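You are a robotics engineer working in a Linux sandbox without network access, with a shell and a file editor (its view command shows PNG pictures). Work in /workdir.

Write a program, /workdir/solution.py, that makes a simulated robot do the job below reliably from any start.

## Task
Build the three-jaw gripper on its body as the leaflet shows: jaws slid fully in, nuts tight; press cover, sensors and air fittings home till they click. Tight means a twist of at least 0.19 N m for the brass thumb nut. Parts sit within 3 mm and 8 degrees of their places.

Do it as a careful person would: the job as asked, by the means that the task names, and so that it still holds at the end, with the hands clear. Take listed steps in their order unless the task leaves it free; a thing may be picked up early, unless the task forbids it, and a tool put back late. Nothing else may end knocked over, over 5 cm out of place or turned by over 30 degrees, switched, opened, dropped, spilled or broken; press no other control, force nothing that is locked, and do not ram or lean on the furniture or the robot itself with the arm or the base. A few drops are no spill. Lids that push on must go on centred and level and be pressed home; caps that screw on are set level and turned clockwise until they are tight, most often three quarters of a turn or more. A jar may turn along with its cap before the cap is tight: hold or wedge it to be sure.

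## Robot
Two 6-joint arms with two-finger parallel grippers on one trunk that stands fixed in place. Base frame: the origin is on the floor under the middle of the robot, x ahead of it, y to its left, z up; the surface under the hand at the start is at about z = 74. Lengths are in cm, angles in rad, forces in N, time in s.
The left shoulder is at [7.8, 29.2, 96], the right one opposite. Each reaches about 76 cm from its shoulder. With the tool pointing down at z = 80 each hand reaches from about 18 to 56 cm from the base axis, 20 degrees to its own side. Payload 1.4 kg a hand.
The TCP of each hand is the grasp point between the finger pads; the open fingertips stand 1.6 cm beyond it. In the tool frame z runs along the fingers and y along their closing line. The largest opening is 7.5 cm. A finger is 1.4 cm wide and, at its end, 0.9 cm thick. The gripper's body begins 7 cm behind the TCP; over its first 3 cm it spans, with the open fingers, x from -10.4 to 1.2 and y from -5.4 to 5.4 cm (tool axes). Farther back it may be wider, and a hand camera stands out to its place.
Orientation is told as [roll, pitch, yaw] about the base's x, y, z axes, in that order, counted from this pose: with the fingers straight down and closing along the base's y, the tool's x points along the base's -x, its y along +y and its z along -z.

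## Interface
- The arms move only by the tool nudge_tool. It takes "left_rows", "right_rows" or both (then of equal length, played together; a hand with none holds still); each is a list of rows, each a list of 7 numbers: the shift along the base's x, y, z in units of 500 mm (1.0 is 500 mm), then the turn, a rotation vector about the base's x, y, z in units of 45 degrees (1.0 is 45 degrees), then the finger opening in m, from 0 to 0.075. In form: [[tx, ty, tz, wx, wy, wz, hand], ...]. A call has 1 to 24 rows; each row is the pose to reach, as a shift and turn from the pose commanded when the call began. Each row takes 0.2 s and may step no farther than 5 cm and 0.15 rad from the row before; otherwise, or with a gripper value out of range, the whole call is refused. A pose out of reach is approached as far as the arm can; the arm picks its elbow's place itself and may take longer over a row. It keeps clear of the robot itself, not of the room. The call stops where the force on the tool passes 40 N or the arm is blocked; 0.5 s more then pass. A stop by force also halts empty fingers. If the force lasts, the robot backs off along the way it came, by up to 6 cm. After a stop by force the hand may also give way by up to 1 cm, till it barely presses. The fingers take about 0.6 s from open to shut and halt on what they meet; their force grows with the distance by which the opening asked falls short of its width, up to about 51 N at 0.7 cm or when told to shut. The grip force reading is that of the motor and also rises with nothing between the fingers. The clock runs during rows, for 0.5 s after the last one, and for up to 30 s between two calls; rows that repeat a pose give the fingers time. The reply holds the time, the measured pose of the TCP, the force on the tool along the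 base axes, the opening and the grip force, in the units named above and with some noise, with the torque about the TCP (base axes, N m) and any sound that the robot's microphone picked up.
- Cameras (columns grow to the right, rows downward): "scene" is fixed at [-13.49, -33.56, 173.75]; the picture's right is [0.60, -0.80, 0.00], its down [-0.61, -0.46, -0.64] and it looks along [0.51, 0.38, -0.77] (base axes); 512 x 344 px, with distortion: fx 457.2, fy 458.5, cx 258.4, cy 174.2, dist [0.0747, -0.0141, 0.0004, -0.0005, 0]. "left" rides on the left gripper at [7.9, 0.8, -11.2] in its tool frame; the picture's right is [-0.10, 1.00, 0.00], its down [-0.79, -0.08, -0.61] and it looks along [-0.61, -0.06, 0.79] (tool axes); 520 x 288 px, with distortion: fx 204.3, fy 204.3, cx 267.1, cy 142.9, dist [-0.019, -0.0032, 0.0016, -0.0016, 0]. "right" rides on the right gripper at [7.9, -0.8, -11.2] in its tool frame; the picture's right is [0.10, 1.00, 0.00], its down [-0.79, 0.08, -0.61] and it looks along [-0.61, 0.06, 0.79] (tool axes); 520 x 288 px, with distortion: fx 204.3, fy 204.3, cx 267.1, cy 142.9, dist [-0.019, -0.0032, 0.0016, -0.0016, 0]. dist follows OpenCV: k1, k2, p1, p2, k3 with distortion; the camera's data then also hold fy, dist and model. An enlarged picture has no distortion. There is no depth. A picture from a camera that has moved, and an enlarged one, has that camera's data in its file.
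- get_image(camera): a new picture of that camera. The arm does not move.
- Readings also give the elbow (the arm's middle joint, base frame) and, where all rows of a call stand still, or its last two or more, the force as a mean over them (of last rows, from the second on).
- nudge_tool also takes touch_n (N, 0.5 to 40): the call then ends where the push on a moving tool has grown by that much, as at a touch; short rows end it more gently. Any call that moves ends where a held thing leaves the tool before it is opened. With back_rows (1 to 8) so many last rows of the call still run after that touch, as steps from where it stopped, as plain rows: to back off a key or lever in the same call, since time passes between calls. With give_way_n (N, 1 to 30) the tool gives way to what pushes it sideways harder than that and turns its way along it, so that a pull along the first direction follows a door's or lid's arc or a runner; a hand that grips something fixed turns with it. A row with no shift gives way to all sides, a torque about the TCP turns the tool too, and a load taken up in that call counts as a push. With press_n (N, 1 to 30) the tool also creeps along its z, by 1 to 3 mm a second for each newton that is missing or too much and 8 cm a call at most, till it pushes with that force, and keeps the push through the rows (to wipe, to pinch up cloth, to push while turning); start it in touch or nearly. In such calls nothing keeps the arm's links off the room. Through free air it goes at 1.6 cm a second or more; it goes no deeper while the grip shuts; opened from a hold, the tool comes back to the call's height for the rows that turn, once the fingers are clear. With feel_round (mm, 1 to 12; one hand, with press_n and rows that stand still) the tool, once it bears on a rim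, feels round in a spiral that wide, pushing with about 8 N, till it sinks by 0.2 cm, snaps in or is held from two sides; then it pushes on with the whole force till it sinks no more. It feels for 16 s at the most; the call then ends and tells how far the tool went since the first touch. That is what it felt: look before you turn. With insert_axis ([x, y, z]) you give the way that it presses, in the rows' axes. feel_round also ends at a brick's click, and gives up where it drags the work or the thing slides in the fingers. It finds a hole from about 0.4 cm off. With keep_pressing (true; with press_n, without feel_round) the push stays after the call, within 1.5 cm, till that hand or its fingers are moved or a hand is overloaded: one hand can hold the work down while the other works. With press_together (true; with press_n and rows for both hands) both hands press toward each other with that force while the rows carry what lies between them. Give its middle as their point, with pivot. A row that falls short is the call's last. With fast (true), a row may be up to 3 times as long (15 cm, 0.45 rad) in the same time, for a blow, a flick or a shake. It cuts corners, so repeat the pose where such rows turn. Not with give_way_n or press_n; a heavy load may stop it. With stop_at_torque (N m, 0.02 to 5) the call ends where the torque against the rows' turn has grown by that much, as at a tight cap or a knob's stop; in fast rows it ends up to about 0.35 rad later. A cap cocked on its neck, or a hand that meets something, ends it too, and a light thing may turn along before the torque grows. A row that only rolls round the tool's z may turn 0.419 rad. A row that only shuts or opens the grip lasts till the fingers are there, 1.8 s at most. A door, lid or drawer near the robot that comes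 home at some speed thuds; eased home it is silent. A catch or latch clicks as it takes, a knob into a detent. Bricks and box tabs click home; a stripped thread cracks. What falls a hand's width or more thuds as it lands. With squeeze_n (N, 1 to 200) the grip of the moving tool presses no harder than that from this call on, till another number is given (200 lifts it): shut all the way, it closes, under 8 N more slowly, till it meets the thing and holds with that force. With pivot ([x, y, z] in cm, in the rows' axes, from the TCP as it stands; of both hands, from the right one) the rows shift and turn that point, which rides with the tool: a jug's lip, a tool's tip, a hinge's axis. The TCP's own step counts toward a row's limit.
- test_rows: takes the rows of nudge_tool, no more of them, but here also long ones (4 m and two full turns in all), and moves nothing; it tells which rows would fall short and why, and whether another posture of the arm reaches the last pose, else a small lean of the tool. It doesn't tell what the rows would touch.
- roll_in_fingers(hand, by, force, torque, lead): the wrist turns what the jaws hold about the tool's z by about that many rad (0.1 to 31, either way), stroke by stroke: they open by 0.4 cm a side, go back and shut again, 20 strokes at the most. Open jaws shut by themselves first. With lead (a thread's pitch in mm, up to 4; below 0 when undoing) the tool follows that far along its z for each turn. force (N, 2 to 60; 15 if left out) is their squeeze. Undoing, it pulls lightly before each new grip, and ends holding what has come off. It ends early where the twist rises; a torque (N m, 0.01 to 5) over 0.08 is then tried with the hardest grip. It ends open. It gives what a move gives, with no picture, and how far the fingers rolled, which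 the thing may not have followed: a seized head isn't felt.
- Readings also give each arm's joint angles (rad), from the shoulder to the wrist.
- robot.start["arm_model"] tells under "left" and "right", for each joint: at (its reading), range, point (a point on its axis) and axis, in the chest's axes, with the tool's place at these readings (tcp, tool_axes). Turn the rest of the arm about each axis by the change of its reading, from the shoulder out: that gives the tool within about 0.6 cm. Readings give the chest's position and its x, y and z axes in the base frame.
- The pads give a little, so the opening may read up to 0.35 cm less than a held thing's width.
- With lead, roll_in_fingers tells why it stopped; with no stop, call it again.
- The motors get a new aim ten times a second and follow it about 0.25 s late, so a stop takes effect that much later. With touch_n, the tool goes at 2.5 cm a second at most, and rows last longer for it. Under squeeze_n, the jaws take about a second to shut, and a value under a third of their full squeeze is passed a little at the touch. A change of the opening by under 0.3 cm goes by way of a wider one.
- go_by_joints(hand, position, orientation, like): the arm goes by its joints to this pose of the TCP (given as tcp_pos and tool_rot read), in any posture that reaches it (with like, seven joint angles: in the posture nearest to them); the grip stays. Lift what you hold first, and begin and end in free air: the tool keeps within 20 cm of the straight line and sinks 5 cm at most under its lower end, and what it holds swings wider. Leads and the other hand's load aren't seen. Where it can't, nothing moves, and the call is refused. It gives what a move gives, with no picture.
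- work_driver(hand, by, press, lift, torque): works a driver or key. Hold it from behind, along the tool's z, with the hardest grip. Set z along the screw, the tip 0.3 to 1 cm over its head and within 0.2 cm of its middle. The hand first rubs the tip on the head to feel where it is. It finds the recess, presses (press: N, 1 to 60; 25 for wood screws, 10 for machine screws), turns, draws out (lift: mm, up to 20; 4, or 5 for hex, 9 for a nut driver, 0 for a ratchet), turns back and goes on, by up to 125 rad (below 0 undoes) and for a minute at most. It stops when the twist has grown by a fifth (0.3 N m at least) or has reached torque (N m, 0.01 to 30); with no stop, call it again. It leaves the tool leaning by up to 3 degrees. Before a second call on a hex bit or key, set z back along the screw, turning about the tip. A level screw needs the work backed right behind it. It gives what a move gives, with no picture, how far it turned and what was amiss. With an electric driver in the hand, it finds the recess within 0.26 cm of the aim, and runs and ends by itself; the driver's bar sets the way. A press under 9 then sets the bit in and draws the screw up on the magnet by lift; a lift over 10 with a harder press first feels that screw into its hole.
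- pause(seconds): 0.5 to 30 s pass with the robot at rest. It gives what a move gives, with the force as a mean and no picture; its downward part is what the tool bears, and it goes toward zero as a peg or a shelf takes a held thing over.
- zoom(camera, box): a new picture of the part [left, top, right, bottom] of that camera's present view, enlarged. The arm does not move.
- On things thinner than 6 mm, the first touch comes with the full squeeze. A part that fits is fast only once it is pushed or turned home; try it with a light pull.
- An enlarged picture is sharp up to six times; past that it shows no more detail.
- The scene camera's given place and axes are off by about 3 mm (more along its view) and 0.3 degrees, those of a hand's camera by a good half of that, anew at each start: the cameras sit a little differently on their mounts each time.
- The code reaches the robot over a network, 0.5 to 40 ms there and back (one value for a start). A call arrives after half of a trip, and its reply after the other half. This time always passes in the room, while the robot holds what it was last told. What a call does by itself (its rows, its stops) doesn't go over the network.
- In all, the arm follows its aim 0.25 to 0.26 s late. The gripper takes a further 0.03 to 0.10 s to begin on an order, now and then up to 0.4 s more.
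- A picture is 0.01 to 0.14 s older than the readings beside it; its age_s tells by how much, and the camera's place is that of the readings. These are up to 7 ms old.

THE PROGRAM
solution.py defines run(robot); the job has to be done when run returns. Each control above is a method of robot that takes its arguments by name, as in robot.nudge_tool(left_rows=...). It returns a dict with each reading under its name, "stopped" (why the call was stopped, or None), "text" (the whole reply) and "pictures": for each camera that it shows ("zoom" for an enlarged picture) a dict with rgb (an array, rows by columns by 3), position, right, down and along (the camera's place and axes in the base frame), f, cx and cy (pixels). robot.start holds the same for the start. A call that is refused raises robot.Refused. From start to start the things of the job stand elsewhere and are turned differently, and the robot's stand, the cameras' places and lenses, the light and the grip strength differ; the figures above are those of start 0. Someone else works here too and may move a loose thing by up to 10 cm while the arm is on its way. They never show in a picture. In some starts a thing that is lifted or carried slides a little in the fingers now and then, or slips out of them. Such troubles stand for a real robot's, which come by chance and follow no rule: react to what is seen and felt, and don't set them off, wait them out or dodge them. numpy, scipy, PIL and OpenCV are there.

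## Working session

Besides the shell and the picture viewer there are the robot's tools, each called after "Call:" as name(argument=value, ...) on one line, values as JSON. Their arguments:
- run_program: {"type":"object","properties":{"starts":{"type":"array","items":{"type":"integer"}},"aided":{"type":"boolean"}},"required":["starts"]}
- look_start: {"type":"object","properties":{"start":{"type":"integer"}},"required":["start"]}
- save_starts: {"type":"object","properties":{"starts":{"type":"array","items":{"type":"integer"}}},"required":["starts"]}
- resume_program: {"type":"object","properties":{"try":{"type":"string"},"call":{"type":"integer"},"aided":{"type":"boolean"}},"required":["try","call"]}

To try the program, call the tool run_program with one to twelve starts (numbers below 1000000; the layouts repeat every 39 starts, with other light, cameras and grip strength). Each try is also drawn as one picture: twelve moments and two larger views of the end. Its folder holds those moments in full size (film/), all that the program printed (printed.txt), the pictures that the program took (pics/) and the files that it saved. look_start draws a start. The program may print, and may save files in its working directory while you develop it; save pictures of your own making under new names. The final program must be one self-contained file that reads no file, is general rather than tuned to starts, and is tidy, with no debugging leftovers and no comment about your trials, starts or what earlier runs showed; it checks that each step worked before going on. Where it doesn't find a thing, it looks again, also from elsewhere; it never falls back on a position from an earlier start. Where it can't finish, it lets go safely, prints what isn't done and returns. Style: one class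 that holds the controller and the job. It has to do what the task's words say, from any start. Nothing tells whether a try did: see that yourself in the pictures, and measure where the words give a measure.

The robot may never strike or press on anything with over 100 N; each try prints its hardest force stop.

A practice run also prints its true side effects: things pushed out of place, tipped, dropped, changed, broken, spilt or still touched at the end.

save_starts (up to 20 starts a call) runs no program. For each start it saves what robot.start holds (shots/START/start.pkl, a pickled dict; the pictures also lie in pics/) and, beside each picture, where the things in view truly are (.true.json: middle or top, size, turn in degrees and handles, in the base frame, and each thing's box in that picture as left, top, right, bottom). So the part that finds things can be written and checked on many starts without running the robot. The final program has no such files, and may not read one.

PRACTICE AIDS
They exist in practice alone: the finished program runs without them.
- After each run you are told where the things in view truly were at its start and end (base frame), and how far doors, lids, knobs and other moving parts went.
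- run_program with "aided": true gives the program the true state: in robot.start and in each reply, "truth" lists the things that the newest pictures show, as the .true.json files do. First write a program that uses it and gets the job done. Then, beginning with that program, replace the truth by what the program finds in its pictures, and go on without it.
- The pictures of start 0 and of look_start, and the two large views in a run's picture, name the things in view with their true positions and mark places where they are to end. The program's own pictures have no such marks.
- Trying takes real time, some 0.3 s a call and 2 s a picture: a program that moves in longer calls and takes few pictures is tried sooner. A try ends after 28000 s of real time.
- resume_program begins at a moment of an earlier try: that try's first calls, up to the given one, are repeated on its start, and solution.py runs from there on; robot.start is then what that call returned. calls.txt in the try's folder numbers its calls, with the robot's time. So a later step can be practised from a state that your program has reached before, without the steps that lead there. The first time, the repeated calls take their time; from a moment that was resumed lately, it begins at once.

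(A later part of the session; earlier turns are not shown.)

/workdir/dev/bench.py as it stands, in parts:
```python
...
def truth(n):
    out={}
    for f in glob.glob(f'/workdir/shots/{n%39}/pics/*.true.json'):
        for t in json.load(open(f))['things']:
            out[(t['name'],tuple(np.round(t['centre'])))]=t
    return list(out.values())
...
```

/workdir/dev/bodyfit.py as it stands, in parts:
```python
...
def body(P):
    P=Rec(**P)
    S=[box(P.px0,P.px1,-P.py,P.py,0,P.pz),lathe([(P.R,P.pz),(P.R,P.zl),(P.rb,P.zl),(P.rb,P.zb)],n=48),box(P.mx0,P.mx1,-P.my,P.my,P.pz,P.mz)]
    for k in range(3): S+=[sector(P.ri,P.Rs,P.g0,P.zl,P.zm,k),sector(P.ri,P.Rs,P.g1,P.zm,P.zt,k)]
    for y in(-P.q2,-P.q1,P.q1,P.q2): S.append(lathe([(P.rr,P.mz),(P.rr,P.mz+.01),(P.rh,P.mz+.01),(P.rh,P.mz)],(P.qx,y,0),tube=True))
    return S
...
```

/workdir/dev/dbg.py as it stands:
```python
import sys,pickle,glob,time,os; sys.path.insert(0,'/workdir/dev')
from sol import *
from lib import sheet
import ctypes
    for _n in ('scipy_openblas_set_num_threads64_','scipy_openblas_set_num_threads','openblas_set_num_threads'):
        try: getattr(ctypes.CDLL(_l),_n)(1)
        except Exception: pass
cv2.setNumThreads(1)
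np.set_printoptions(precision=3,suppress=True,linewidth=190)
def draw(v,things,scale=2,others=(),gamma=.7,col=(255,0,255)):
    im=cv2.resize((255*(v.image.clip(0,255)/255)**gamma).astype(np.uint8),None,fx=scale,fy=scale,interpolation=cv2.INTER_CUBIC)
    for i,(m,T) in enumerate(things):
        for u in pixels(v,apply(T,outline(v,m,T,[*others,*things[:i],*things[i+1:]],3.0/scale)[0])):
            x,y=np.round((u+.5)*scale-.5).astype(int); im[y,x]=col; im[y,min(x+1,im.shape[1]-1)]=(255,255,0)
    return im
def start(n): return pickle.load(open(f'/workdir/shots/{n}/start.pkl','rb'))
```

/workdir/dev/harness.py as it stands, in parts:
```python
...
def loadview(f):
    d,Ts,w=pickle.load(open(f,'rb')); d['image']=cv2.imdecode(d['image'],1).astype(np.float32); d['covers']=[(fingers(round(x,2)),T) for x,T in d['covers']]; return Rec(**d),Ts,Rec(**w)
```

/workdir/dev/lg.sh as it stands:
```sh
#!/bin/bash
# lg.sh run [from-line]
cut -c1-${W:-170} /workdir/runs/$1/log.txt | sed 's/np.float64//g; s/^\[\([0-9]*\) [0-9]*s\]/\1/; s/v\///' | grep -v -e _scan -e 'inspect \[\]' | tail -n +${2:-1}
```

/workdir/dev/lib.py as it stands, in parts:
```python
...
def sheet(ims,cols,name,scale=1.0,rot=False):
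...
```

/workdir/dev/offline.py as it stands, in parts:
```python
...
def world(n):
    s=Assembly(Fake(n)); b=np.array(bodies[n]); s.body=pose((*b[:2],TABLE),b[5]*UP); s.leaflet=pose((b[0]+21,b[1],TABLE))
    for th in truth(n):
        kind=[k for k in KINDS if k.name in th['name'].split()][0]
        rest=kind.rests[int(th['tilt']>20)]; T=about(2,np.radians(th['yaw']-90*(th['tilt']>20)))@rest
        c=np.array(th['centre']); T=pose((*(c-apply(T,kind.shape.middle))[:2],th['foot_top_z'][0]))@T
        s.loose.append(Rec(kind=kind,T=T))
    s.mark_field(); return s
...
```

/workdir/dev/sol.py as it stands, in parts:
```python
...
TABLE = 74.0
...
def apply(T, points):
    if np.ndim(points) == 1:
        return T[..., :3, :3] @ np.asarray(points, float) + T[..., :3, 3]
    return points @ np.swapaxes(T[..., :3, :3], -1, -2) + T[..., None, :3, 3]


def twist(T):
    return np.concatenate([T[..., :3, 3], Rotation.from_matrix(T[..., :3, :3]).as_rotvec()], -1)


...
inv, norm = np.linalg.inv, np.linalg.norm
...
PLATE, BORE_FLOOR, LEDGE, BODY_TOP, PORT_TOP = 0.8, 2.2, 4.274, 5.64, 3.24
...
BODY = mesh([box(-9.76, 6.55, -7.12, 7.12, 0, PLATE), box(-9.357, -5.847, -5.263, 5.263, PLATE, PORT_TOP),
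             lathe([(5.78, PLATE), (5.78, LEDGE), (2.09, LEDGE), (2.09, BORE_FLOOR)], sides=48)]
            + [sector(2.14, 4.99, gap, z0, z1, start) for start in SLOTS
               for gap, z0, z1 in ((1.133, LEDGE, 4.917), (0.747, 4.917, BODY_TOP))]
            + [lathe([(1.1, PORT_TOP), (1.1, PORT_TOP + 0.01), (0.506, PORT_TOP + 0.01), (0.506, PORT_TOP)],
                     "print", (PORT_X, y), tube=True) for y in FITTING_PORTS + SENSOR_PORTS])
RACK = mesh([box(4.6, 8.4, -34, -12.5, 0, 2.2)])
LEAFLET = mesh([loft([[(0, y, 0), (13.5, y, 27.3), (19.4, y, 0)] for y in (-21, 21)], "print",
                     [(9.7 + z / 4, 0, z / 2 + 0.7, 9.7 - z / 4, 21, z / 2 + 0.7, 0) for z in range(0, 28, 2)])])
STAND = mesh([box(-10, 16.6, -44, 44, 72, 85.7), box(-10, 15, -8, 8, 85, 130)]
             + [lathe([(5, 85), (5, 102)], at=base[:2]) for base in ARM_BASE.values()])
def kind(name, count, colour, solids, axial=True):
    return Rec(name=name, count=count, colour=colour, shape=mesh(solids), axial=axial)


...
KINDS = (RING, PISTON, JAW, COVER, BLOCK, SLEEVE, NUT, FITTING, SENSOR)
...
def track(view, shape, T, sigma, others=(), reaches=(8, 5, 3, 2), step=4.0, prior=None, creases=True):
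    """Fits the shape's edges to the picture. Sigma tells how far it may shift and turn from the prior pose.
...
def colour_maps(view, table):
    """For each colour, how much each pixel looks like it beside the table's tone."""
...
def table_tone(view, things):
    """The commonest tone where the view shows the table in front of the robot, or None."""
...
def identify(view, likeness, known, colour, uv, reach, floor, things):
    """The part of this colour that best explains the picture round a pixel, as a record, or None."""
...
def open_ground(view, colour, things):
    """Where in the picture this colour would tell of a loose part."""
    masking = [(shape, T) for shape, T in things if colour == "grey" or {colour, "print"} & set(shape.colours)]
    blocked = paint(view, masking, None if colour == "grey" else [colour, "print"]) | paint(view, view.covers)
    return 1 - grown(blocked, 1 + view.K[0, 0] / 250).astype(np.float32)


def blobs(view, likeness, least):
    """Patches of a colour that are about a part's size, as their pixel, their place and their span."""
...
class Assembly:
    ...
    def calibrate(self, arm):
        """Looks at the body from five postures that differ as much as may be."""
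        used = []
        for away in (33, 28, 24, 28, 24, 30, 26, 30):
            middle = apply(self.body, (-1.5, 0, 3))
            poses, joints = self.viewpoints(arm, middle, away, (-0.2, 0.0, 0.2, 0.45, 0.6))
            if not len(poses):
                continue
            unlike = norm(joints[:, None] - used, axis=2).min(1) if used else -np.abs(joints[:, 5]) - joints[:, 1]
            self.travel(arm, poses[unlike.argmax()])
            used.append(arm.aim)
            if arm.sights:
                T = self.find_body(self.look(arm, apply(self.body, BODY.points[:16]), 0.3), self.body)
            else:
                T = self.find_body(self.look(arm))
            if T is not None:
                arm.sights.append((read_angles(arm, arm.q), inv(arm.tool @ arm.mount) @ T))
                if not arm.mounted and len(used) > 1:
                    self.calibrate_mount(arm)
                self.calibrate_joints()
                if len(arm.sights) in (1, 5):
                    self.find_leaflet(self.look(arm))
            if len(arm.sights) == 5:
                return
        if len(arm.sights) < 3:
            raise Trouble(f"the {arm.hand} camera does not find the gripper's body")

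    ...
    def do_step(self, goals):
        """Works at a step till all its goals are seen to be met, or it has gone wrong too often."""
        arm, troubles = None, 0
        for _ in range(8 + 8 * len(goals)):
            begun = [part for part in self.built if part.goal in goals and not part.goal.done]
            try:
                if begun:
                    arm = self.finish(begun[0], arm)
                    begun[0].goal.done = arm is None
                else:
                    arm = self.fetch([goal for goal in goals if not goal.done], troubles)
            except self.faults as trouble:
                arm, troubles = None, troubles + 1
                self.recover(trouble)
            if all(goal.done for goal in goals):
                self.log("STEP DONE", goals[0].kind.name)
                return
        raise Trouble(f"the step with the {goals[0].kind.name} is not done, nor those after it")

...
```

```bash
cd /workdir; cat dev/v.py; python3 dev/v.py 3 0.5 '036_start44/v/16[7-9]_*' '036_start44/v/17[0-6]_*' ; cat dev/offline.py
```

```text
import sys,glob,cv2,numpy as np; sys.path.insert(0,'/workdir/dev')
from lib import sheet
# v.py cols scale pattern...
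fs=[f for p in sys.argv[3:] for f in sorted(glob.glob('/workdir/runs/'+p)) if f[-3:] in('jpg','png')]; ims=[]
for f in fs:
    im=cv2.imread(f)[...,::-1].copy(); im=cv2.resize(im,(1040,int(1040*im.shape[0]/im.shape[1]))); cv2.putText(im,f.split('/')[3][4:].replace('start','s')+' '+f.split('/')[-1][:-4],(8,36),0,1.2,(0,255,255),3); ims.append(im)
sheet(ims,int(sys.argv[1]),'/workdir/tmp/m.png',float(sys.argv[2])); print(len(ims))
10
from bench import *
bodies=pickle.load(open('/workdir/tmp/bodies.pkl','rb'))
class Fake:
    Refused=Exception
    def __init__(s,n): s.start=start(n)
def world(n):
    s=Assembly(Fake(n)); b=np.array(bodies[n]); s.body=pose((*b[:2],TABLE),b[5]*UP); s.leaflet=pose((b[0]+21,b[1],TABLE))
    for th in truth(n):
        kind=[k for k in KINDS if k.name in th['name'].split()][0]
        rest=kind.rests[int(th['tilt']>20)]; T=about(2,np.radians(th['yaw']-90*(th['tilt']>20)))@rest
        c=np.array(th['centre']); T=pose((*(c-apply(T,kind.shape.middle))[:2],th['foot_top_z'][0]))@T
        s.loose.append(Rec(kind=kind,T=T))
    s.mark_field(); return s
def desc(p): return f"{p.arm.hand[0]}{p.cost:.1f}/{np.degrees(np.arcsin(-p.take[2,0])):.0f}"+('*' if p.goal.seat is None else '')
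if __name__=='__main__':
  for n in map(int,sys.argv[1:]):
    s=world(n); t0=time.process_time(); steps=s.steps(); out=[f'{n}: body {s.body[0,3]:.0f},{s.body[1,3]:.0f} n={len(s.loose)}']
    for goals in steps:
        kind=goals[0].kind; o=[]
        for _ in range(4):
            part=next((p for p in s.loose if s.shut_in(p,steps)),None)
            if not part: break
            p=s.plan([part],s.spots(part.kind,part.kind.rests[:2],part)); o.append('ROOM-'+part.kind.name+(desc(p) if p else 'NONE'))
            if p: part.T=p.goal.T
            else: break
        todo=list(goals)
        for _ in range(12):
            parts=[p for p in s.loose if p.kind is kind]
            if not todo: break
            if not parts:
                g=todo.pop(); s.built.append(Rec(kind=kind,T=s.body@g.seat,goal=g)); o.append('?'); continue
            p=s.plan(parts,todo)
            if p is None:
                o.append('NONE'+str(np.round(parts[0].T[:3,3]))); s.loose.remove(parts[0]); continue
            o.append(desc(p))
            if p.goal.seat is None: p.part.T=p.goal.T
            else:
                s.loose.remove(p.part); todo.remove(p.goal); s.built.append(Rec(kind=kind,T=s.body@p.goal.seat,goal=p.goal))
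                if kind is NUT: o.append('('+'|'.join(str(len(s.stroke(a,s.built[-1]))) for a in s.arms)+')')
        out.append(kind.name[:3].upper()+' '+' '.join(o))
    print(' '.join(out),f'[{time.process_time()-t0:.0f}s]',flush=True)
```

View /workdir/tmp/m.png

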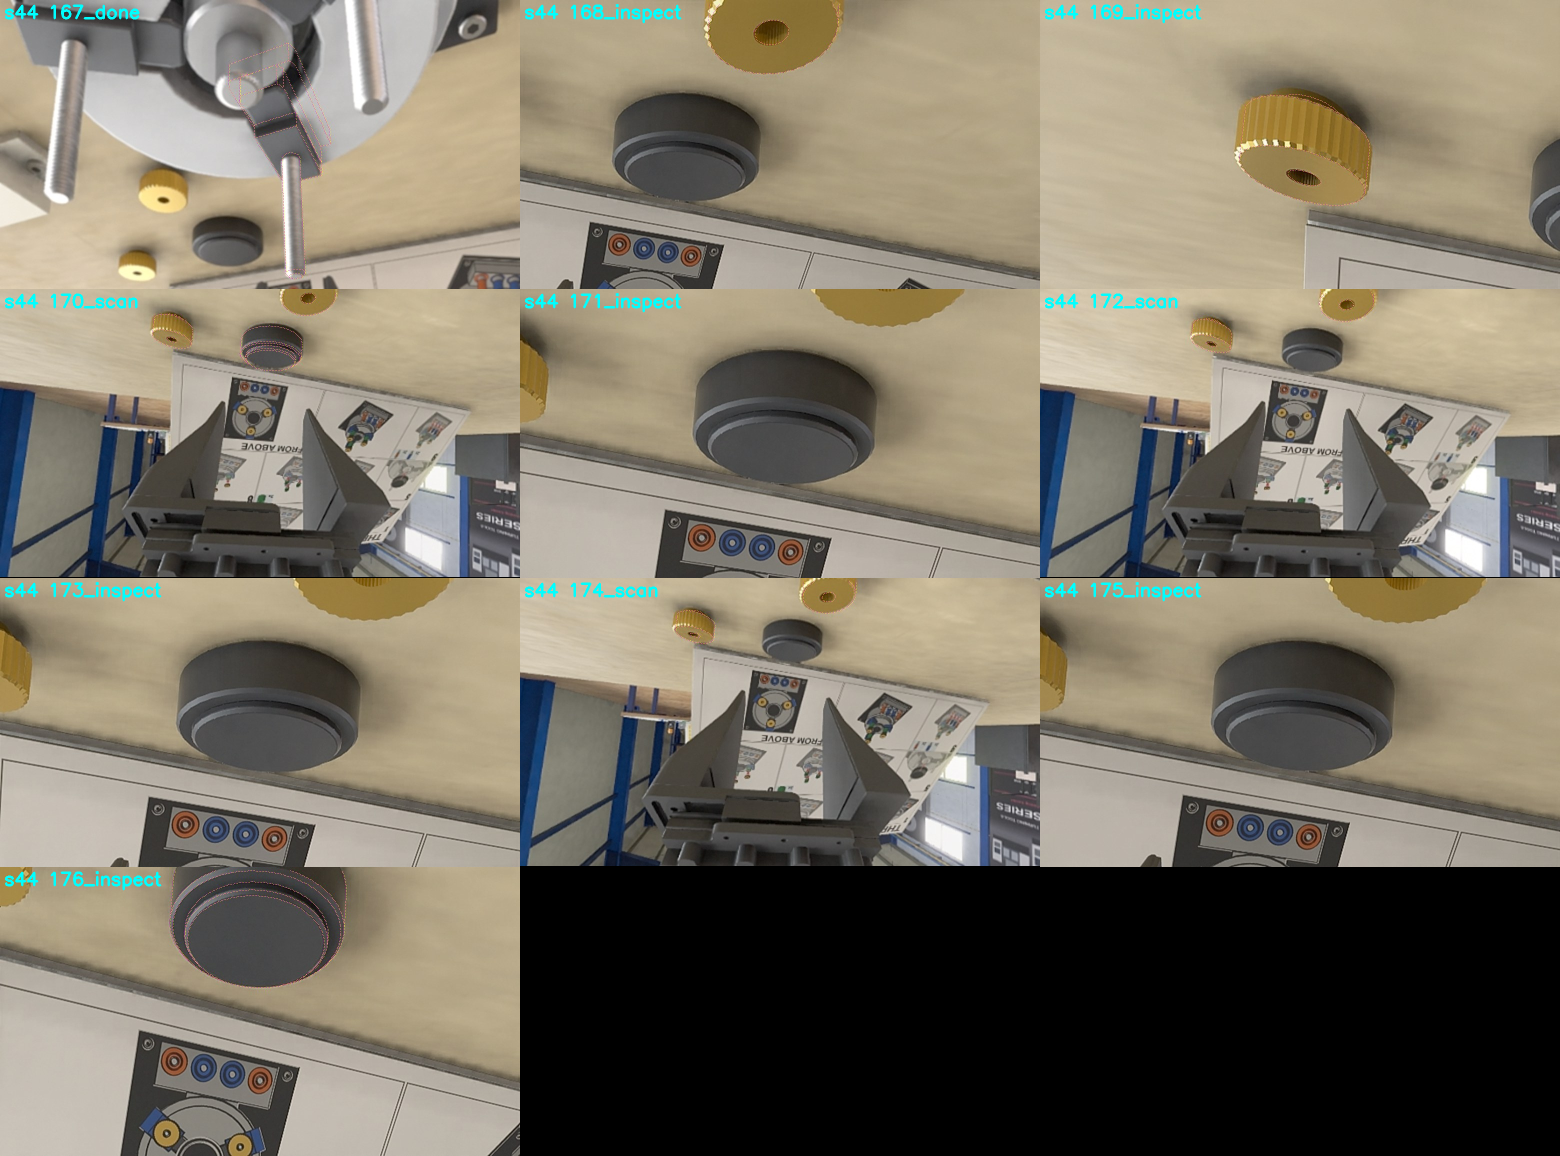

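```bash
cd /workdir; cat dev/bench.py; cat > tmp/t1.py <<'E'
import sys; sys.path.insert(0,'/workdir/dev')
from harness import *
ims=[]
for f in sys.argv[2:]:
    view,Ts,w=loadview(glob.glob('/workdir/runs/'+f+'*.pkl')[0]); colour=sys.argv[1]
    K={k.name:k for k in KINDS}
    things=[(BODY,w.body),(RACK,w.body),(LEAFLET,w.leaflet),(STAND,np.eye(4))]+[(K[n].shape,T) for n,T in w.built]
    tone=table_tone(view,things); print(tone,np.round(twist(w.leaflet),2))
    lik=colour_maps(view,tone if tone is not None else np.array([0.08,-0.25,4.9]))[colour]; known=open_ground(view,colour,things)
    for uv,spot,span in blobs(view,lik*known,0.6):
        p=identify(view,lik,known,colour,uv,0.3*span,lambda p:TABLE+PLATE*(lambda x,y,z:-9.76<x<6.55 and abs(y)<7.12)(*apply(inv(w.body),p)),things); print(uv.round(),spot.round(1),round(span,1),p and (p.kind.name,p.rest,round(p.score,2),p.T[:3,3].round(1)))
    ims+=[view.image.astype(np.uint8),(np.dstack([lik,known*0.5,lik*known])*255).astype(np.uint8)]
sheet(ims,2,'/workdir/tmp/m.png',1.0)
E
python3 tmp/t1.py grey 036_start44/v/171 036_start44/v/173 036_start44/v/176
```

```text
from harness import *
import json,re
def truth(n):
    out={}
    for f in glob.glob(f'/workdir/shots/{n%39}/pics/*.true.json'):
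        for t in json.load(open(f))['things']:
            out[(t['name'],tuple(np.round(t['centre'])))]=t
    return list(out.values())
if __name__=='__main__':
    R={}; t0=time.process_time(); bad=[]
    for run in sys.argv[1:]:
        tr=truth(int(run.split('start')[1])); tone={}
        for f in sorted(glob.glob(f'/workdir/runs/{run}/v/*_inspect.pkl')):
            v,Ts,w=loadview(f); things=[(BODY,w.body),(RACK,w.body),(LEAFLET,w.leaflet),(STAND,np.eye(4))]
            t=table_tone(v,things); t=tone[v.name]=t if t is not None else tone.get(v.name,np.array([.08,-.22,4.9]))
            maps=colour_maps(v,t)
            for th in tr:
                kind=[k for k in KINDS if k.name in th['name'].split()][0]; m=np.array(th['centre'])+(-.7,0,0)
                if norm(pixels(v,m)-v.size/2)>110: continue
                kn=open_ground(v,kind.colour,things); lk=maps[kind.colour]
                bl=sorted(blobs(v,lk*kn,.6),key=lambda b:norm(b[1]-m))[:1]
                if not bl or norm(bl[0][1]-m)>4: continue
                p=identify(v,lk,kn,kind.colour,bl[0][0],.3*bl[0][2],lambda p:74.,things)
                yaw=0 if not p or kind.axial else (np.degrees(np.arctan2(p.T[1,0],p.T[0,0]))-th['yaw']+180)%360-180
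                ok=p and p.kind is kind and abs(yaw)<4 and (p.rest>0)==(th['tilt']>20)
                R.setdefault(kind.name,[]).append(f"{p.score*100:.0f}" + ('' if ok else f'!{p.kind.name}{p.rest}:{yaw:.0f}') if p else '!')
                if not ok or p.score<.4: bad.append(draw(v,[(p.kind.shape,p.T)] if p else [],1))
    for k,r in R.items(): print(k,' '.join(r))
    print(time.process_time()-t0); bad and sheet(bad[:12],3,'/workdir/tmp/m.png',1)
[ 0.112 -0.275  4.893] [72.31 13.78 74.    0.    0.   -0.06]
[ 0.111 -0.275  4.941] [72.31 13.78 74.    0.    0.   -0.06]
[ 0.111 -0.28   4.931] [72.31 13.78 74.    0.    0.   -0.06]
[258.  55.] [64.6 -9.2 75.2] 4.5 ('cover', 0, 0.66, array([65.4, -9. , 73.9]))
```

View /workdir/tmp/m.png

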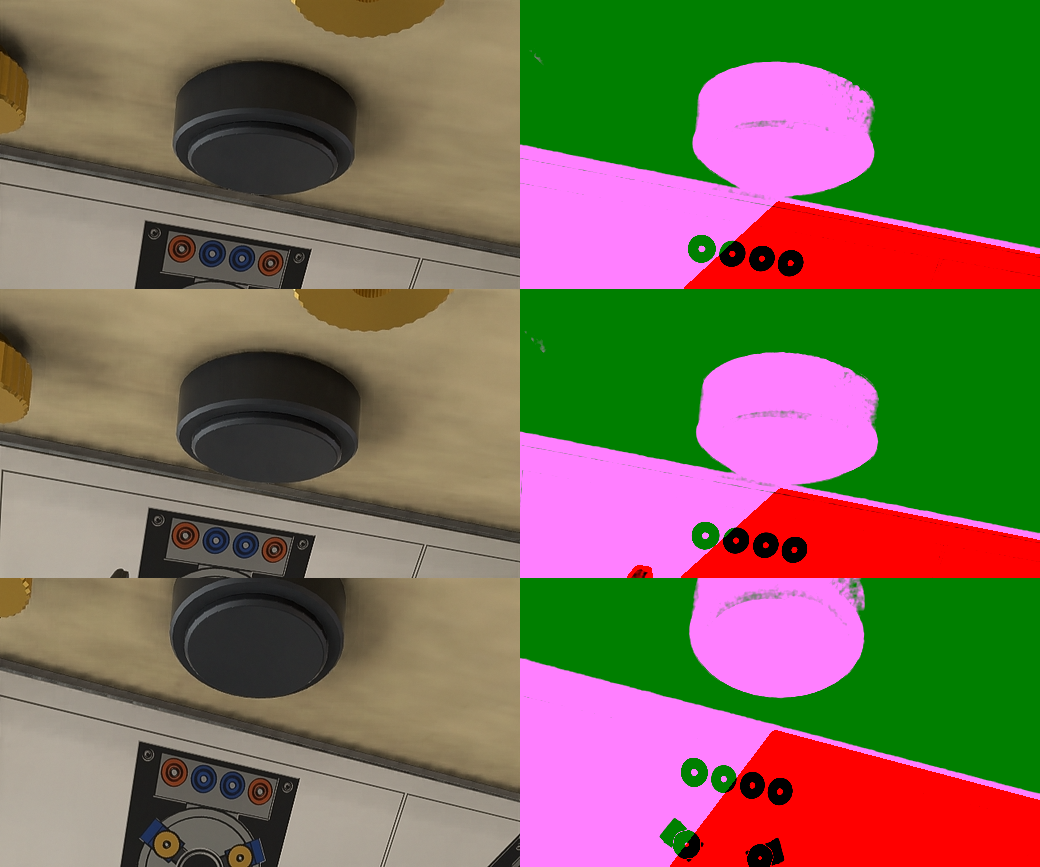

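```bash
cd /workdir; for r in runs/036_start*; do echo $r $(grep leaflet $r/log.txt | awk '{print $3,$4}' | sed 's/v\///; s/_leaflet//' | tr '\n' ';'); done; python3 dev/v.py 3 0.5 '036_start44/v/*_leaflet*' '036_start49/v/*_leaflet*'
```

```text
runs/036_start44 003 0.881;005 0.71;011 0.899;015 0.816;020 0.638;
runs/036_start46 002 0.669;004 0.727;010 0.977;012 0.848;018 0.98;
runs/036_start49 003 0.715;005 0.888;011 0.806;013 0.793;019 0.955;
runs/036_start52 003 0.752;005 0.899;011 0.929;013 0.764;019 0.88;
runs/036_start55 002 0.465;004 0.777;010 0.979;012 0.863;018 0.924;
runs/036_start60 002 0.727;004 0.934;010 0.909;012 0.658;018 0.726;
runs/036_start65 003 0.781;005 0.794;011 0.954;013 0.772;019 0.883;
runs/036_start66 002 0.644;004 0.706;010 0.947;012 0.817;018 0.801;
runs/036_start71 003 0.855;005 0.733;011 0.957;013 0.739;019 0.796;
runs/036_start74 003 0.472;005 0.897;011 0.978;013 0.81;019 0.977;
runs/036_start75 003 0.73;005 0.515;011 0.747;013 0.761;019 0.929;
runs/036_start77 002 0.664;004 0.793;010 0.826;012 0.786;018 0.85;
10
```

View /workdir/tmp/m.png

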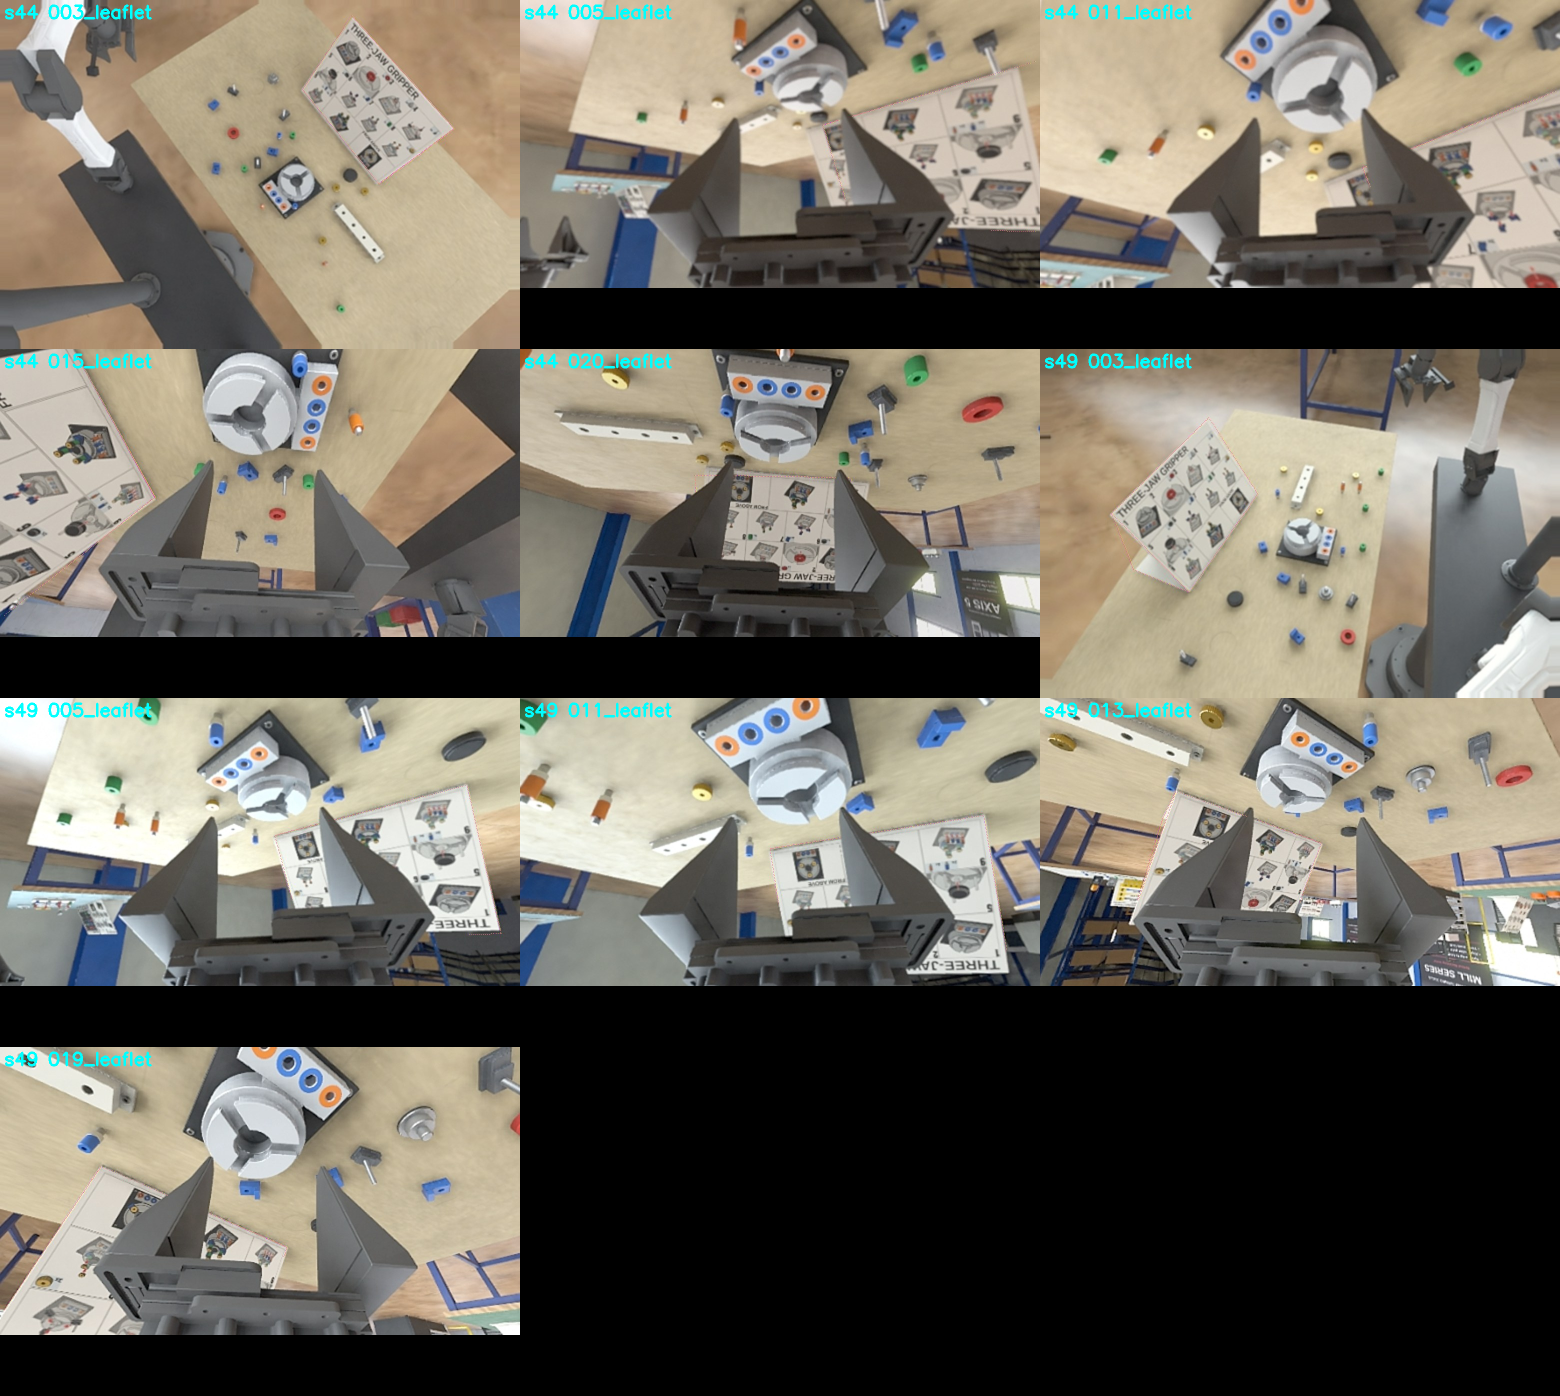

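```bash
cd /workdir; cat > tmp/t2.py <<'E'
import sys; sys.path.insert(0,'/workdir/dev')
from harness import *
for run in sorted(glob.glob('/workdir/runs/036_start*')+glob.glob('/workdir/runs/033_start*')):
    L=[loadview(f) for f in sorted(glob.glob(run+'/v/*_leaflet.pkl'))]
    out=[]
    for v,Ts,w in L:
        if not Ts: continue
        T=Ts[0]; sc=sum(track(u,LEAFLET,T,(.6,.6,.2,.005,.005,.02),(),(4,2))[1] for u,_,_ in L)
        out.append((sc,f"{T[0,3]:.1f},{T[1,3]:.1f},{twist(T)[5]:.2f}:{sc:.1f}"))
    b=max(out)
    print(run[-11:],f"body {w.body[0,3]:.1f},{w.body[1,3]:.1f}",' '.join(('*' if o is b else '')+o[1] for o in out))
E
python3 tmp/t2.py
```

```text
/033_start1 body 43.3,11.3 64.4,-4.6,-0.22:1.5 66.6,19.1,0.04:3.4 66.3,19.6,0.25:2.2 *64.9,19.0,0.05:3.5 66.8,21.1,0.07:2.6
033_start13 body 54.9,0.7 74.1,-3.1,0.06:3.8 *74.1,-3.5,0.08:4.0 72.1,13.8,0.07:2.4 73.8,-3.3,0.08:3.8 74.8,-12.7,0.07:2.6
033_start26 body 54.9,-8.9 77.4,-11.7,0.05:3.3 77.7,-1.7,0.07:2.9 *77.6,-12.0,0.07:3.3 77.0,-11.7,0.07:3.2 80.0,-12.4,0.15:2.4
033_start27 body 37.9,-4.8 61.5,3.9,0.17:4.0 60.4,5.1,0.21:3.8 59.5,8.8,0.18:3.2 61.2,4.5,0.18:3.9 *60.9,3.9,0.18:4.3
033_start35 body 37.8,5.8 63.3,6.2,0.10:3.1 61.8,11.5,0.09:2.9 61.0,17.6,0.11:2.9 *63.6,5.2,0.10:3.1 61.9,11.2,0.01:2.3
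033_start38 body 44.7,-3.9 *67.2,-4.1,-0.02:3.4 66.2,-3.7,-0.00:3.1 67.1,-6.5,-0.01:2.6 68.1,-2.3,0.00:3.3 68.7,-2.7,0.01:3.3
/033_start4 body 38.0,10.1 *60.8,19.1,-0.02:3.3 62.4,21.6,-0.03:2.5 59.2,24.5,0.10:1.8 60.8,3.0,-0.04:2.4 61.0,2.1,-0.03:2.4
/033_start7 body 39.8,9.9 59.8,4.4,-0.32:2.4 *60.7,3.4,-0.32:3.9 60.7,3.1,-0.32:3.8 58.2,-3.9,-0.36:3.2 61.9,6.7,-0.33:3.1
036_start44 body 49.0,-0.0 71.8,4.2,-0.04:3.7 73.0,9.6,-0.05:3.1 72.3,13.8,-0.06:3.4 *71.9,4.9,-0.06:4.0 74.4,-0.8,0.16:2.0
036_start46 body 39.1,9.9 59.2,2.5,-0.29:3.4 65.1,17.7,-0.33:3.2 63.3,12.3,-0.32:3.7 59.9,1.2,-0.32:3.6 *61.9,8.6,-0.31:3.9
036_start49 body 54.2,-5.0 77.4,0.4,-0.14:3.9 78.1,0.6,-0.18:3.7 *77.6,0.4,-0.19:4.1 78.2,-0.5,-0.13:3.5 77.7,-0.0,-0.13:4.1
036_start52 body 54.1,-0.1 72.5,-4.5,0.08:3.4 *73.1,-3.8,0.08:4.2 71.7,12.9,0.06:2.7 73.3,-3.9,0.08:3.9 73.9,-14.4,0.07:3.0
036_start55 body 39.1,-5.1 62.9,-9.7,0.23:1.9 61.8,-6.0,0.02:2.6 61.7,9.7,0.07:2.5 63.2,-4.8,0.08:3.4 *62.8,-4.8,0.07:3.5
036_start60 body 39.0,-10.0 *59.2,-5.2,-0.15:4.3 59.1,-5.1,-0.17:4.1 60.8,2.6,-0.16:2.9 59.4,-4.9,-0.16:4.2 61.6,5.9,-0.17:3.2
036_start65 body 53.9,-10.1 75.3,-11.9,0.07:3.4 77.0,-12.5,0.05:4.0 *76.8,-12.5,0.05:4.1 77.2,-12.2,0.07:3.8 76.6,-12.4,0.05:4.0
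036_start66 body 39.1,-5.1 62.3,4.1,0.16:3.5 61.4,8.2,0.19:3.2 63.2,-4.2,0.17:2.8 *62.0,3.3,0.16:3.9 61.3,8.8,0.16:3.4
036_start71 body 44.1,-0.2 *66.5,4.5,-0.01:4.1 67.2,9.9,-0.03:3.4 66.6,13.4,-0.03:3.3 66.9,4.9,-0.03:4.1 67.3,0.1,-0.02:2.7
036_start74 body 39.2,5.0 *64.3,6.7,0.11:4.1 64.3,6.6,0.11:4.1 62.8,18.5,0.11:2.9 64.3,6.6,0.09:4.1 65.7,-9.0,0.10:2.7
036_start75 body 54.0,-10.1 76.5,-23.1,0.19:3.3 *76.9,-22.9,0.19:3.5 79.9,-23.3,0.24:2.9 77.0,-22.5,0.18:3.4 77.6,-22.0,0.19:2.9
036_start77 body 44.1,-5.1 67.1,-3.7,-0.02:3.3 68.4,-2.5,-0.00:2.9 68.0,-4.8,-0.03:3.0 *67.6,-4.2,-0.03:3.4 68.2,-4.8,-0.04:3.0
```

```bash
cd /workdir; for r in 46 66 74 77 71 55 49 52; do echo == $r; W=130 dev/lg.sh 036_start$r | grep -E "TROUBLE|STEP DONE|shut in|SHORT" | awk '{$1=$1};1' | cut -c1-100 | awk '{k=$0; sub(/^[0-9]+ /,"",k); if(k==p){n++} else {if(n>0)printf " x%d",n+1; printf "%s%s", (NR>1?" | ":""), $0; n=0}; p=k} END{print ""}' | sed 's/TROUBLE //g; s/STEP DONE/OK/g; s/the //g'; done
```

```text
== 46
121 OK ring | 161 OK piston | 263 OK jaw | 291 OK cover | 376 OK block | 466 OK sleeve | 524 left hand does not get to its place x2 | 779 OK nut | 779 shut in sensor 6.313 6.313 | 869 OK fitting | 869 shut in sensor 6.313 6.313 | 907 sensor cannot be gripped as planned | 912 no sensor is found that can be gripped | 928 sensor cannot be gripped as planned | 932 no sensor is found that can be gripped | 948 sensor cannot be gripped as planned | 952 no sensor is found that can be gripped | 970 sensor cannot be gripped as planned | 975 no sensor is found that can be gripped
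== 66
110 OK ring | 114 SHORT , approached as far as arm can: row 6 (row 6: arm would meet robot's body; sho | 117 SHORT , approached as far as arm can: row 3 (row 3: arm would meet robot's body; sho x2 | 122 piston is no longer where it was x2 | 150 SHORT , approached as far as arm can: row 20 (row 20: arm would meet robot's body; s | 153 SHORT , approached as far as arm can: row 3 (row 3: arm would meet robot's body; sho x2 | 158 piston is no longer where it was | 167 SHORT , approached as far as arm can: row 18 (row 18: arm would meet robot's body; s | 170 SHORT , approached as far as arm can: row 3 (row 3: arm would meet robot's body; sho x2 | 177 piston is no longer where it was | 186 SHORT , approached as far as arm can: row 19 (row 19: arm would meet robot's body; s | 189 SHORT , approached as far as arm can: row 3 (row 3: arm would meet robot's body; sho | 195 piston is no longer where it was | 223 SHORT , approached as far as arm can: row 9 (row 9: arm would meet robot's body; sho | 224 robot's stand is in way to piston | 235 piston cannot be gripped as planned | 306 OK piston | 406 OK jaw | 435 OK cover | 558 OK block | 645 OK sleeve | 894 OK nut | 955 OK fitting | 972 sensor is no longer where it was
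== 74
122 OK ring | 151 OK piston | 251 OK jaw | 278 OK cover | 376 OK block | 465 OK sleeve | 465 shut in sensor 3.302 3.302 | 500 nut is not in its place | 569 no nut is found that can be gripped
== 77
108 OK ring | 123 left arm was stopped: stopped in row 13 (left hand): held thing left tool; t | 149 no piston is found that can be gripped
== 71
90 shut in sensor 0.574 2.095 | 118 shut in fitting inf inf | 148 OK ring | 148 shut in fitting inf inf | 178 OK piston | 178 shut in fitting inf inf | 280 OK jaw | 280 shut in fitting inf inf | 307 OK cover | 307 shut in fitting inf inf | 408 OK block | 408 shut in fitting inf inf | 500 OK sleeve | 500 shut in fitting inf inf | 795 OK nut | 795 shut in fitting inf inf | 826 no fitting is found that can be gripped
== 55
113 OK ring | 140 OK piston | 238 jaw does not enter its slot | 347 OK jaw | 376 OK cover | 466 block does not go in | 570 OK block | 658 OK sleeve | 898 OK nut | 898 shut in sensor inf inf | 959 OK fitting | 959 shut in sensor inf inf | 992 no sensor is found that can be gripped
== 49
86 shut in block inf inf x2 | 127 OK ring | 127 shut in block inf inf x2 | 157 OK piston | 157 shut in block inf inf x2 | 171 fingers did not close on jaw | 243 jaw does not enter its slot x2 | 431 OK jaw | 431 shut in block inf inf x2 | 459 left arm was stopped: stopped in row 2 (left hand): arm was blocked (hand on som | 495 OK cover | 495 shut in block inf inf x2 | 541 block is held so that it cannot be put in | 541 in recovery block is held so that it cannot be put in | 545 in recovery something has been put on free spot | 571 block cannot be gripped as planned | 640 no block is found that can be gripped | 658 block is no longer where it was | 663 no block is found that can be gripped | 682 block is no longer where it was
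== 52
84 shut in sensor 2.739 inf | 145 OK ring | 175 OK piston | 296 jaw is not recognised in fingers | 302 in recovery left arm was stopped: stopped in row 3 (left hand): force on too | 355 OK jaw | 367 right arm was stopped: stopped in row 2 (right hand): force on tool passed i | 400 OK cover | 413 left hand does not get to its place | 429 left arm was stopped: stopped in row 3 (left hand): force on tool passed its | 501 block cannot be gripped as planned | 584 block is held so that it cannot be put in | 679 OK block | 775 OK sleeve | 928 body is not seen well | 1241 OK nut | 1306 OK fitting | 1394 OK sensor | 1415 OK nut
```

```bash
cd /workdir; cat > tmp/t3.py <<'E'
import sys; sys.path.insert(0,'/workdir/dev')
from offline import *
for n in range(39):
    s=world(n); out=[]
    for th in truth(n):
        c=np.array(th['centre']); rel=apply(inv(s.body),c)
        lying=th['tilt']>3; plate=th['foot_top_z'][0]>74.3
        if lying or plate: out.append(f"{th['name'].split()[-1]}({rel[0]:.1f},{rel[1]:.1f}) z{th['foot_top_z'][0]-74:.1f} t{th['tilt']} y{th['yaw']:.0f}")
    print(n,f"{s.body[0,3]:.0f},{s.body[1,3]:.0f}",len(s.loose),'; '.join(out))
E
python3 tmp/t3.py; sed -n 140,260p src/a_geom.py
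```

```text
0 49,5 16 
1 45,9 16 
2 49,10 16 
3 49,15 16 
4 38,10 16 
5 49,0 16 
6 49,5 16 
7 39,11 16 sensor(7.6,-6.5) z-0.3 t90 y22
8 44,-5 16 
9 44,11 16 
10 54,-5 16 
11 45,5 16 
12 44,1 16 
13 55,0 16 
14 49,-1 16 
15 44,10 16 
16 35,-1 16 
17 39,-1 16 
18 49,-4 16 
19 46,10 16 
20 49,10 16 
21 39,-12 16 
22 40,5 16 
23 44,4 16 
24 40,-5 16 
25 49,-5 16 
26 55,-9 16 
27 39,-5 16 sensor(-5.9,6.4) z0.8 t0 y123
28 45,10 16 
29 39,-5 16 
30 40,-10 16 
31 44,4 16 
32 44,-0 16 sensor(-2.7,-6.0) z0.8 t0 y5
33 44,-0 16 
34 44,-10 16 sensor(5.3,6.9) z0.8 t0 y91
35 39,5 16 sensor(-9.3,-9.9) z-0.1 t90 y-9
36 54,-10 16 
37 44,11 16 
38 44,-5 16 
    rings = np.asarray(rings, float)
    count, around = rings.shape[:2]
    i, j = np.meshgrid(np.arange(count if tube else count - 1), np.arange(around), indexing="ij")
    a, b, c, d = [(m % count * around + n % around).ravel()
                  for m, n in ((i, j), (i, j + 1), (i + 1, j + 1), (i + 1, j))]
    faces = [np.c_[a, b, c], np.c_[a, c, d]]
    if not tube:
        k = np.arange(1, around - 1)
        faces += [np.c_[0 * k, k + 1, k], np.c_[0 * k, k, k + 1] + (count - 1) * around]
    points, faces = rings.reshape(-1, 3), np.vstack(faces)
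    if np.linalg.det(points[faces]).sum() < 0:
        faces = faces[:, ::-1]
    return Rec(points=points, faces=faces, colour=colour, hull=list(hull))


def lathe(profile, colour="grey", at=(0, 0), sides=24, tube=False):
    angle = np.arange(sides) * 2 * np.pi / sides
    rings = [np.c_[at[0] + r * np.cos(angle), at[1] + r * np.sin(angle), 0 * angle + z] for r, z in profile]
    low, high = min(z for _, z in profile), max(z for _, z in profile)
    hull = [(*at, (z0 + z1) / 2, r0, r0, (z1 - z0) / 2 + 0.05, r0)
            for (r0, z0), (r1, z1) in zip(profile, profile[1:]) if r0 == r1 and z1 - z0 > 0.05 * (high - low) + 0.02]
    return loft(rings, colour, hull, tube)


def box(x0, x1, y0, y1, z0, z1, colour="grey", nose=None):
    outline = [(x0, y0), (x1, y0), (x1, y1), (x0, y1)]
    if nose:
        outline = [(x0, y0 + nose[1]), (x0 + nose[0], y0), *outline[1:3], (x0 + nose[0], y1), (x0, y1 - nose[1])]
    hull = [((x0 + x1) / 2, (y0 + y1) / 2, (z0 + z1) / 2, (x1 - x0) / 2, (y1 - y0) / 2, (z1 - z0) / 2, 0)]
    return loft([[(x, y, z) for x, y in outline] for z in (z0, z1)], colour, hull)


def sector(inner, outer, gap, z0, z1, start):
    def arc(r, z):
        angle = start + np.linspace(np.arcsin(gap / r), 2 * np.pi / 3 - np.arcsin(gap / r), 12)
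        return np.c_[r * np.cos(angle), r * np.sin(angle), 0 * angle + z]
    hull = [(0, 0, (z0 + z1) / 2, outer, outer, (z1 - z0) / 2, outer)] if start == 0 else []
    return loft(np.stack([arc(inner, z0), arc(outer, z0), arc(outer, z1), arc(inner, z1)], 1), hull=hull)


def placed(solids, T):
    return [Rec(points=apply(T, s.points), faces=s.faces, colour=s.colour, hull=[]) for s in solids]


def mesh(solids):
    """Solids joined into one shape, with the edges that can show in a picture."""
    first = np.cumsum([0] + [len(s.points) for s in solids])
    points = np.vstack([s.points for s in solids])
    faces = np.vstack([s.faces + k for s, k in zip(solids, first)])
    normals = unit(np.cross(points[faces[:, 1]] - points[faces[:, 0]], points[faces[:, 2]] - points[faces[:, 0]]))
    edges = np.sort(np.vstack([faces[:, [0, 1]], faces[:, [1, 2]], faces[:, [2, 0]]]), 1)
    order = np.lexsort(edges.T)
    edges, sides = edges[order][::2], (order % len(faces)).reshape(-1, 2)
    bend = (normals[sides[:, 0]] * normals[sides[:, 1]]).sum(1)
    bent = bend < 0.99999
    return Rec(solids=solids, points=points, faces=faces, normals=normals, edges=edges[bent], sides=sides[bent],
               crease=bend[bent] < 0.9, colours=np.concatenate([[s.colour] * len(s.faces) for s in solids]),
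               centres=np.vstack([[s.points.mean(0)] * len(s.faces) for s in solids]),
               hull=np.array([h for s in solids for h in s.hull]).reshape(-1, 7),
               middle=(points.min(0) + points.max(0)) / 2, radius=norm(np.ptp(points, axis=0)) / 2)


def box_distance(a, b):
    """The signed distance from a rectangle, for a point that lies this far beyond two of its sides."""
    return np.sqrt(np.maximum(a, 0) ** 2 + np.maximum(b, 0) ** 2) + np.minimum(np.maximum(a, b), 0)


def distance(points, things, near=3.0):
    """For each stack of points, how far it stays from the nearest of the things, up to `near`."""
    least = np.full(len(points), float(near))
    flat = np.ascontiguousarray(points.reshape(-1, 3).T, np.float32)
    for shape, T in things:
        corners = apply(T, shape.points)
        low, high = np.float32([corners.min(0) - near, corners.max(0) + near])[..., None]
        close = np.flatnonzero(((flat > low) & (flat < high)).all(0))
        if len(close):
            local, hull = np.float32(T[:3, :3].T @ (flat[:, close] - T[:3, 3:])), np.float32(shape.hull.T[..., None])
            x, y, z = np.abs(local[:, None] - hull[:3]) - hull[3:6]
            gap = box_distance(box_distance(x + hull[6], y + hull[6]) - hull[6], z)
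            np.minimum.at(least, close // points.shape[1], gap.min(0).astype(float))
    return least


# ------------------------------------------------------------------------------------------------- the hand
# A finger looks like FINGER (sections along the tool's z: z, its two edges along x, its thickness) and touches
# things like STAIRS (boxes that reach back from z: z, the far edge along x, the thickness).

FINGER = np.array([(1.53, -0.46, 0.60, 0.27), (0.51, -1.44, 0.59, 0.47), (-1.2, -2.58, 0.62, 0.75),
                   (-4.0, -4.47, 0.64, 1.9), (-6.8, -6.0, 1.4, 2.3)])
STAIRS = ((1.6, -0.85, 0.75), (0.3, -3.5, 0.9), (-1.5, -5.1, 1.6), (-3.5, -8.5, 2.4), (-4.95, -10.4, 2.4))
PAD, TIP, CAMERA = np.array([(0.0, 0.0, 1.1), (0.0, 0.0, 1.6), (7.9, 0.0, -11.2)])


@lru_cache(64)
def fingers(width, palm=True):
    y = width / 2
    solids = [loft([[(a, s * y, z), (b, s * y, z), (b, s * (y + t), z), (a, s * (y + 0.1), z)]
                    for z, a, b, t in FINGER]) for s in (-1, 1)]
    return mesh(solids + [box(-10.4, 1.4, -6.2, 6.2, -10, -6.6)] * palm)


@lru_cache(64)
def hand_shape(width):
    boxes = [box(back, 0.7, *sorted((side * width / 2, side * (width / 2 + thick))), -7, z)
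             for z, back, thick in STAIRS for side in (-1, 1)]
    return mesh(boxes + [box(-10.4, 1.4, -5.6, 5.6, -10, -6.5)])


@lru_cache(64)
def hand_points(width):
    """Points on the fingers, the gripper's body and the camera."""
    def grid(*ranges):
        return np.stack(np.meshgrid(*[np.linspace(*r) for r in ranges]), -1).reshape(-1, 3)
    finger = np.vstack([grid((back, 0.7, int(min((0.7 - back) / 0.9 + 2, 8))),
                             (width / 2, width / 2 + thick, 2 + (thick > 1)), (z, z - 0.8, 1 + (z > 0)))
                        for z, back, thick in STAIRS])
    body = grid((-10.4, 1.4, 7), (-5.6, 5.6, 7), (-6.6, -6.6, 1)), grid((-10.4, 1.4, 3), (-5.6, 5.6, 3), (-10, -18, 2))
    camera = apply(pose(CAMERA, (0, -0.66, 0)), grid((-2.4, 2.4, 4), (-3, 3, 4), (-2.6, 0.4, 2)))
    return np.vstack([finger, finger * (1, -1, 1), *body, camera])
```

```bash
cd /workdir; ls runs/036_start71; W=170 dev/lg.sh 036_start71 | grep -E "fitting" | head -12;  W=170 dev/lg.sh 036_start55 | grep -E "sensor" | head; W=170 dev/lg.sh 036_start66 | grep -E "sensor" | head -20; W=170 dev/lg.sh 036_start46 | grep -E "sensor" | head -12
```

```text
calls.txt
film
film.png
log.txt
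moves.pkl
pics
printed.txt
solution.py
v
48 033_inspect [('fitting', 0, 0.66)]
49 034_inspect [('fitting', 1, 0.6)]
118 shut in fitting inf inf
148 shut in fitting inf inf
178 shut in fitting inf inf
280 shut in fitting inf inf
307 shut in fitting inf inf
408 shut in fitting inf inf
500 shut in fitting inf inf
795 shut in fitting inf inf
795 plan fitting ((0.8404791400986196), 'right', array([57.306, -6.471, 73.973]), array([36.099,  1.128, 75.94 ]))
801 358_inspect [('fitting', 0, 0.7)]
54 038_inspect [('sensor', 0, 0.45)]
66 047_inspect [('sensor', 0, 0.48)]
694 318_inspect [('sensor', 1, 0.45)]
898 shut in sensor inf inf
959 shut in sensor inf inf
959 plan sensor ((0.7056250872631363), 'left', array([53.057,  8.504, 73.523]), array([31.141, -8.964, 75.94 ]))
965 427_inspect [('sensor', 0, 0.66)]
974 gripped sensor left 1.21 1.38 pitch 23.542
992 436_done sensor 0.695 [-0.005  0.013  0.028  0.001  0.    -0.   ]
992 plan sensor None
34 020_inspect [('sensor', 0, 0.44)]
69 047_inspect [('sensor', 0, 0.46)]
955 plan sensor ((0.6677427208960153), 'right', array([33.337,  1.616, 74.895]), array([31.097, -8.921, 75.94 ]))
972 TROUBLE the sensor is no longer where it was
985 459_inspect [('sensor', 0, 0.33)]
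1013 479_inspect [('sensor', 0, 0.41)]
1015 plan sensor ((0.729783064162832), 'right', array([33.327,  1.631, 74.622]), array([31.097, -8.921, 75.94 ]))
1033 TROUBLE the sensor is no longer where it was
1042 498_inspect [('sensor', 0, 0.36)]
1069 516_inspect [('sensor', 0, 0.46)]
1073 plan sensor ((0.7340829580498708), 'right', array([41.057,  1.912, 74.756]), array([31.097, -8.921, 75.94 ]))
1090 TROUBLE the sensor is no longer where it was
1097 535_inspect [('sensor', 0, 0.39)]
1126 555_inspect [('sensor', 0, 0.48)]
1129 plan sensor ((0.6890553581179221), 'right', array([33.547,  1.539, 74.851]), array([31.097, -8.921, 75.94 ]))
1147 TROUBLE the sensor is no longer where it was
1159 577_inspect [('sensor', 0, 0.4)]
1179 590_inspect [('sensor', 0, 0.44)]
1179 plan sensor ((0.7537003847578304), 'right', array([33.481,  1.628, 74.547]), array([31.097, -8.921, 75.94 ]))
1197 TROUBLE the sensor is no longer where it was
33 019_inspect [('sensor', 0, 0.55)]
42 027_inspect [('sensor', 1, 0.54)]
534 269_inspect [('sensor', 1, 0.59)]
779 shut in sensor 6.313 6.313
869 shut in sensor 6.313 6.313
869 plan sensor ((0.5723562833584561), 'left', array([31.565, -3.385, 74.29 ]), array([31.204,  5.958, 75.94 ]))
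875 388_inspect [('sensor', 0, 0.58)]
883 gripped sensor left 1.22 1.38 pitch 11.764
901 397_done sensor 0.7 [-0.058 -0.111 -0.109 -0.016  0.018  0.   ]
901 plan sensor ((13.689535575038533), 'right', array([46.535,  6.809, 74.623]), array([34. , -6. , 75.1]))
907 400_inspect [('sensor', 1, 0.64)]
907 TROUBLE the sensor cannot be gripped as planned
```

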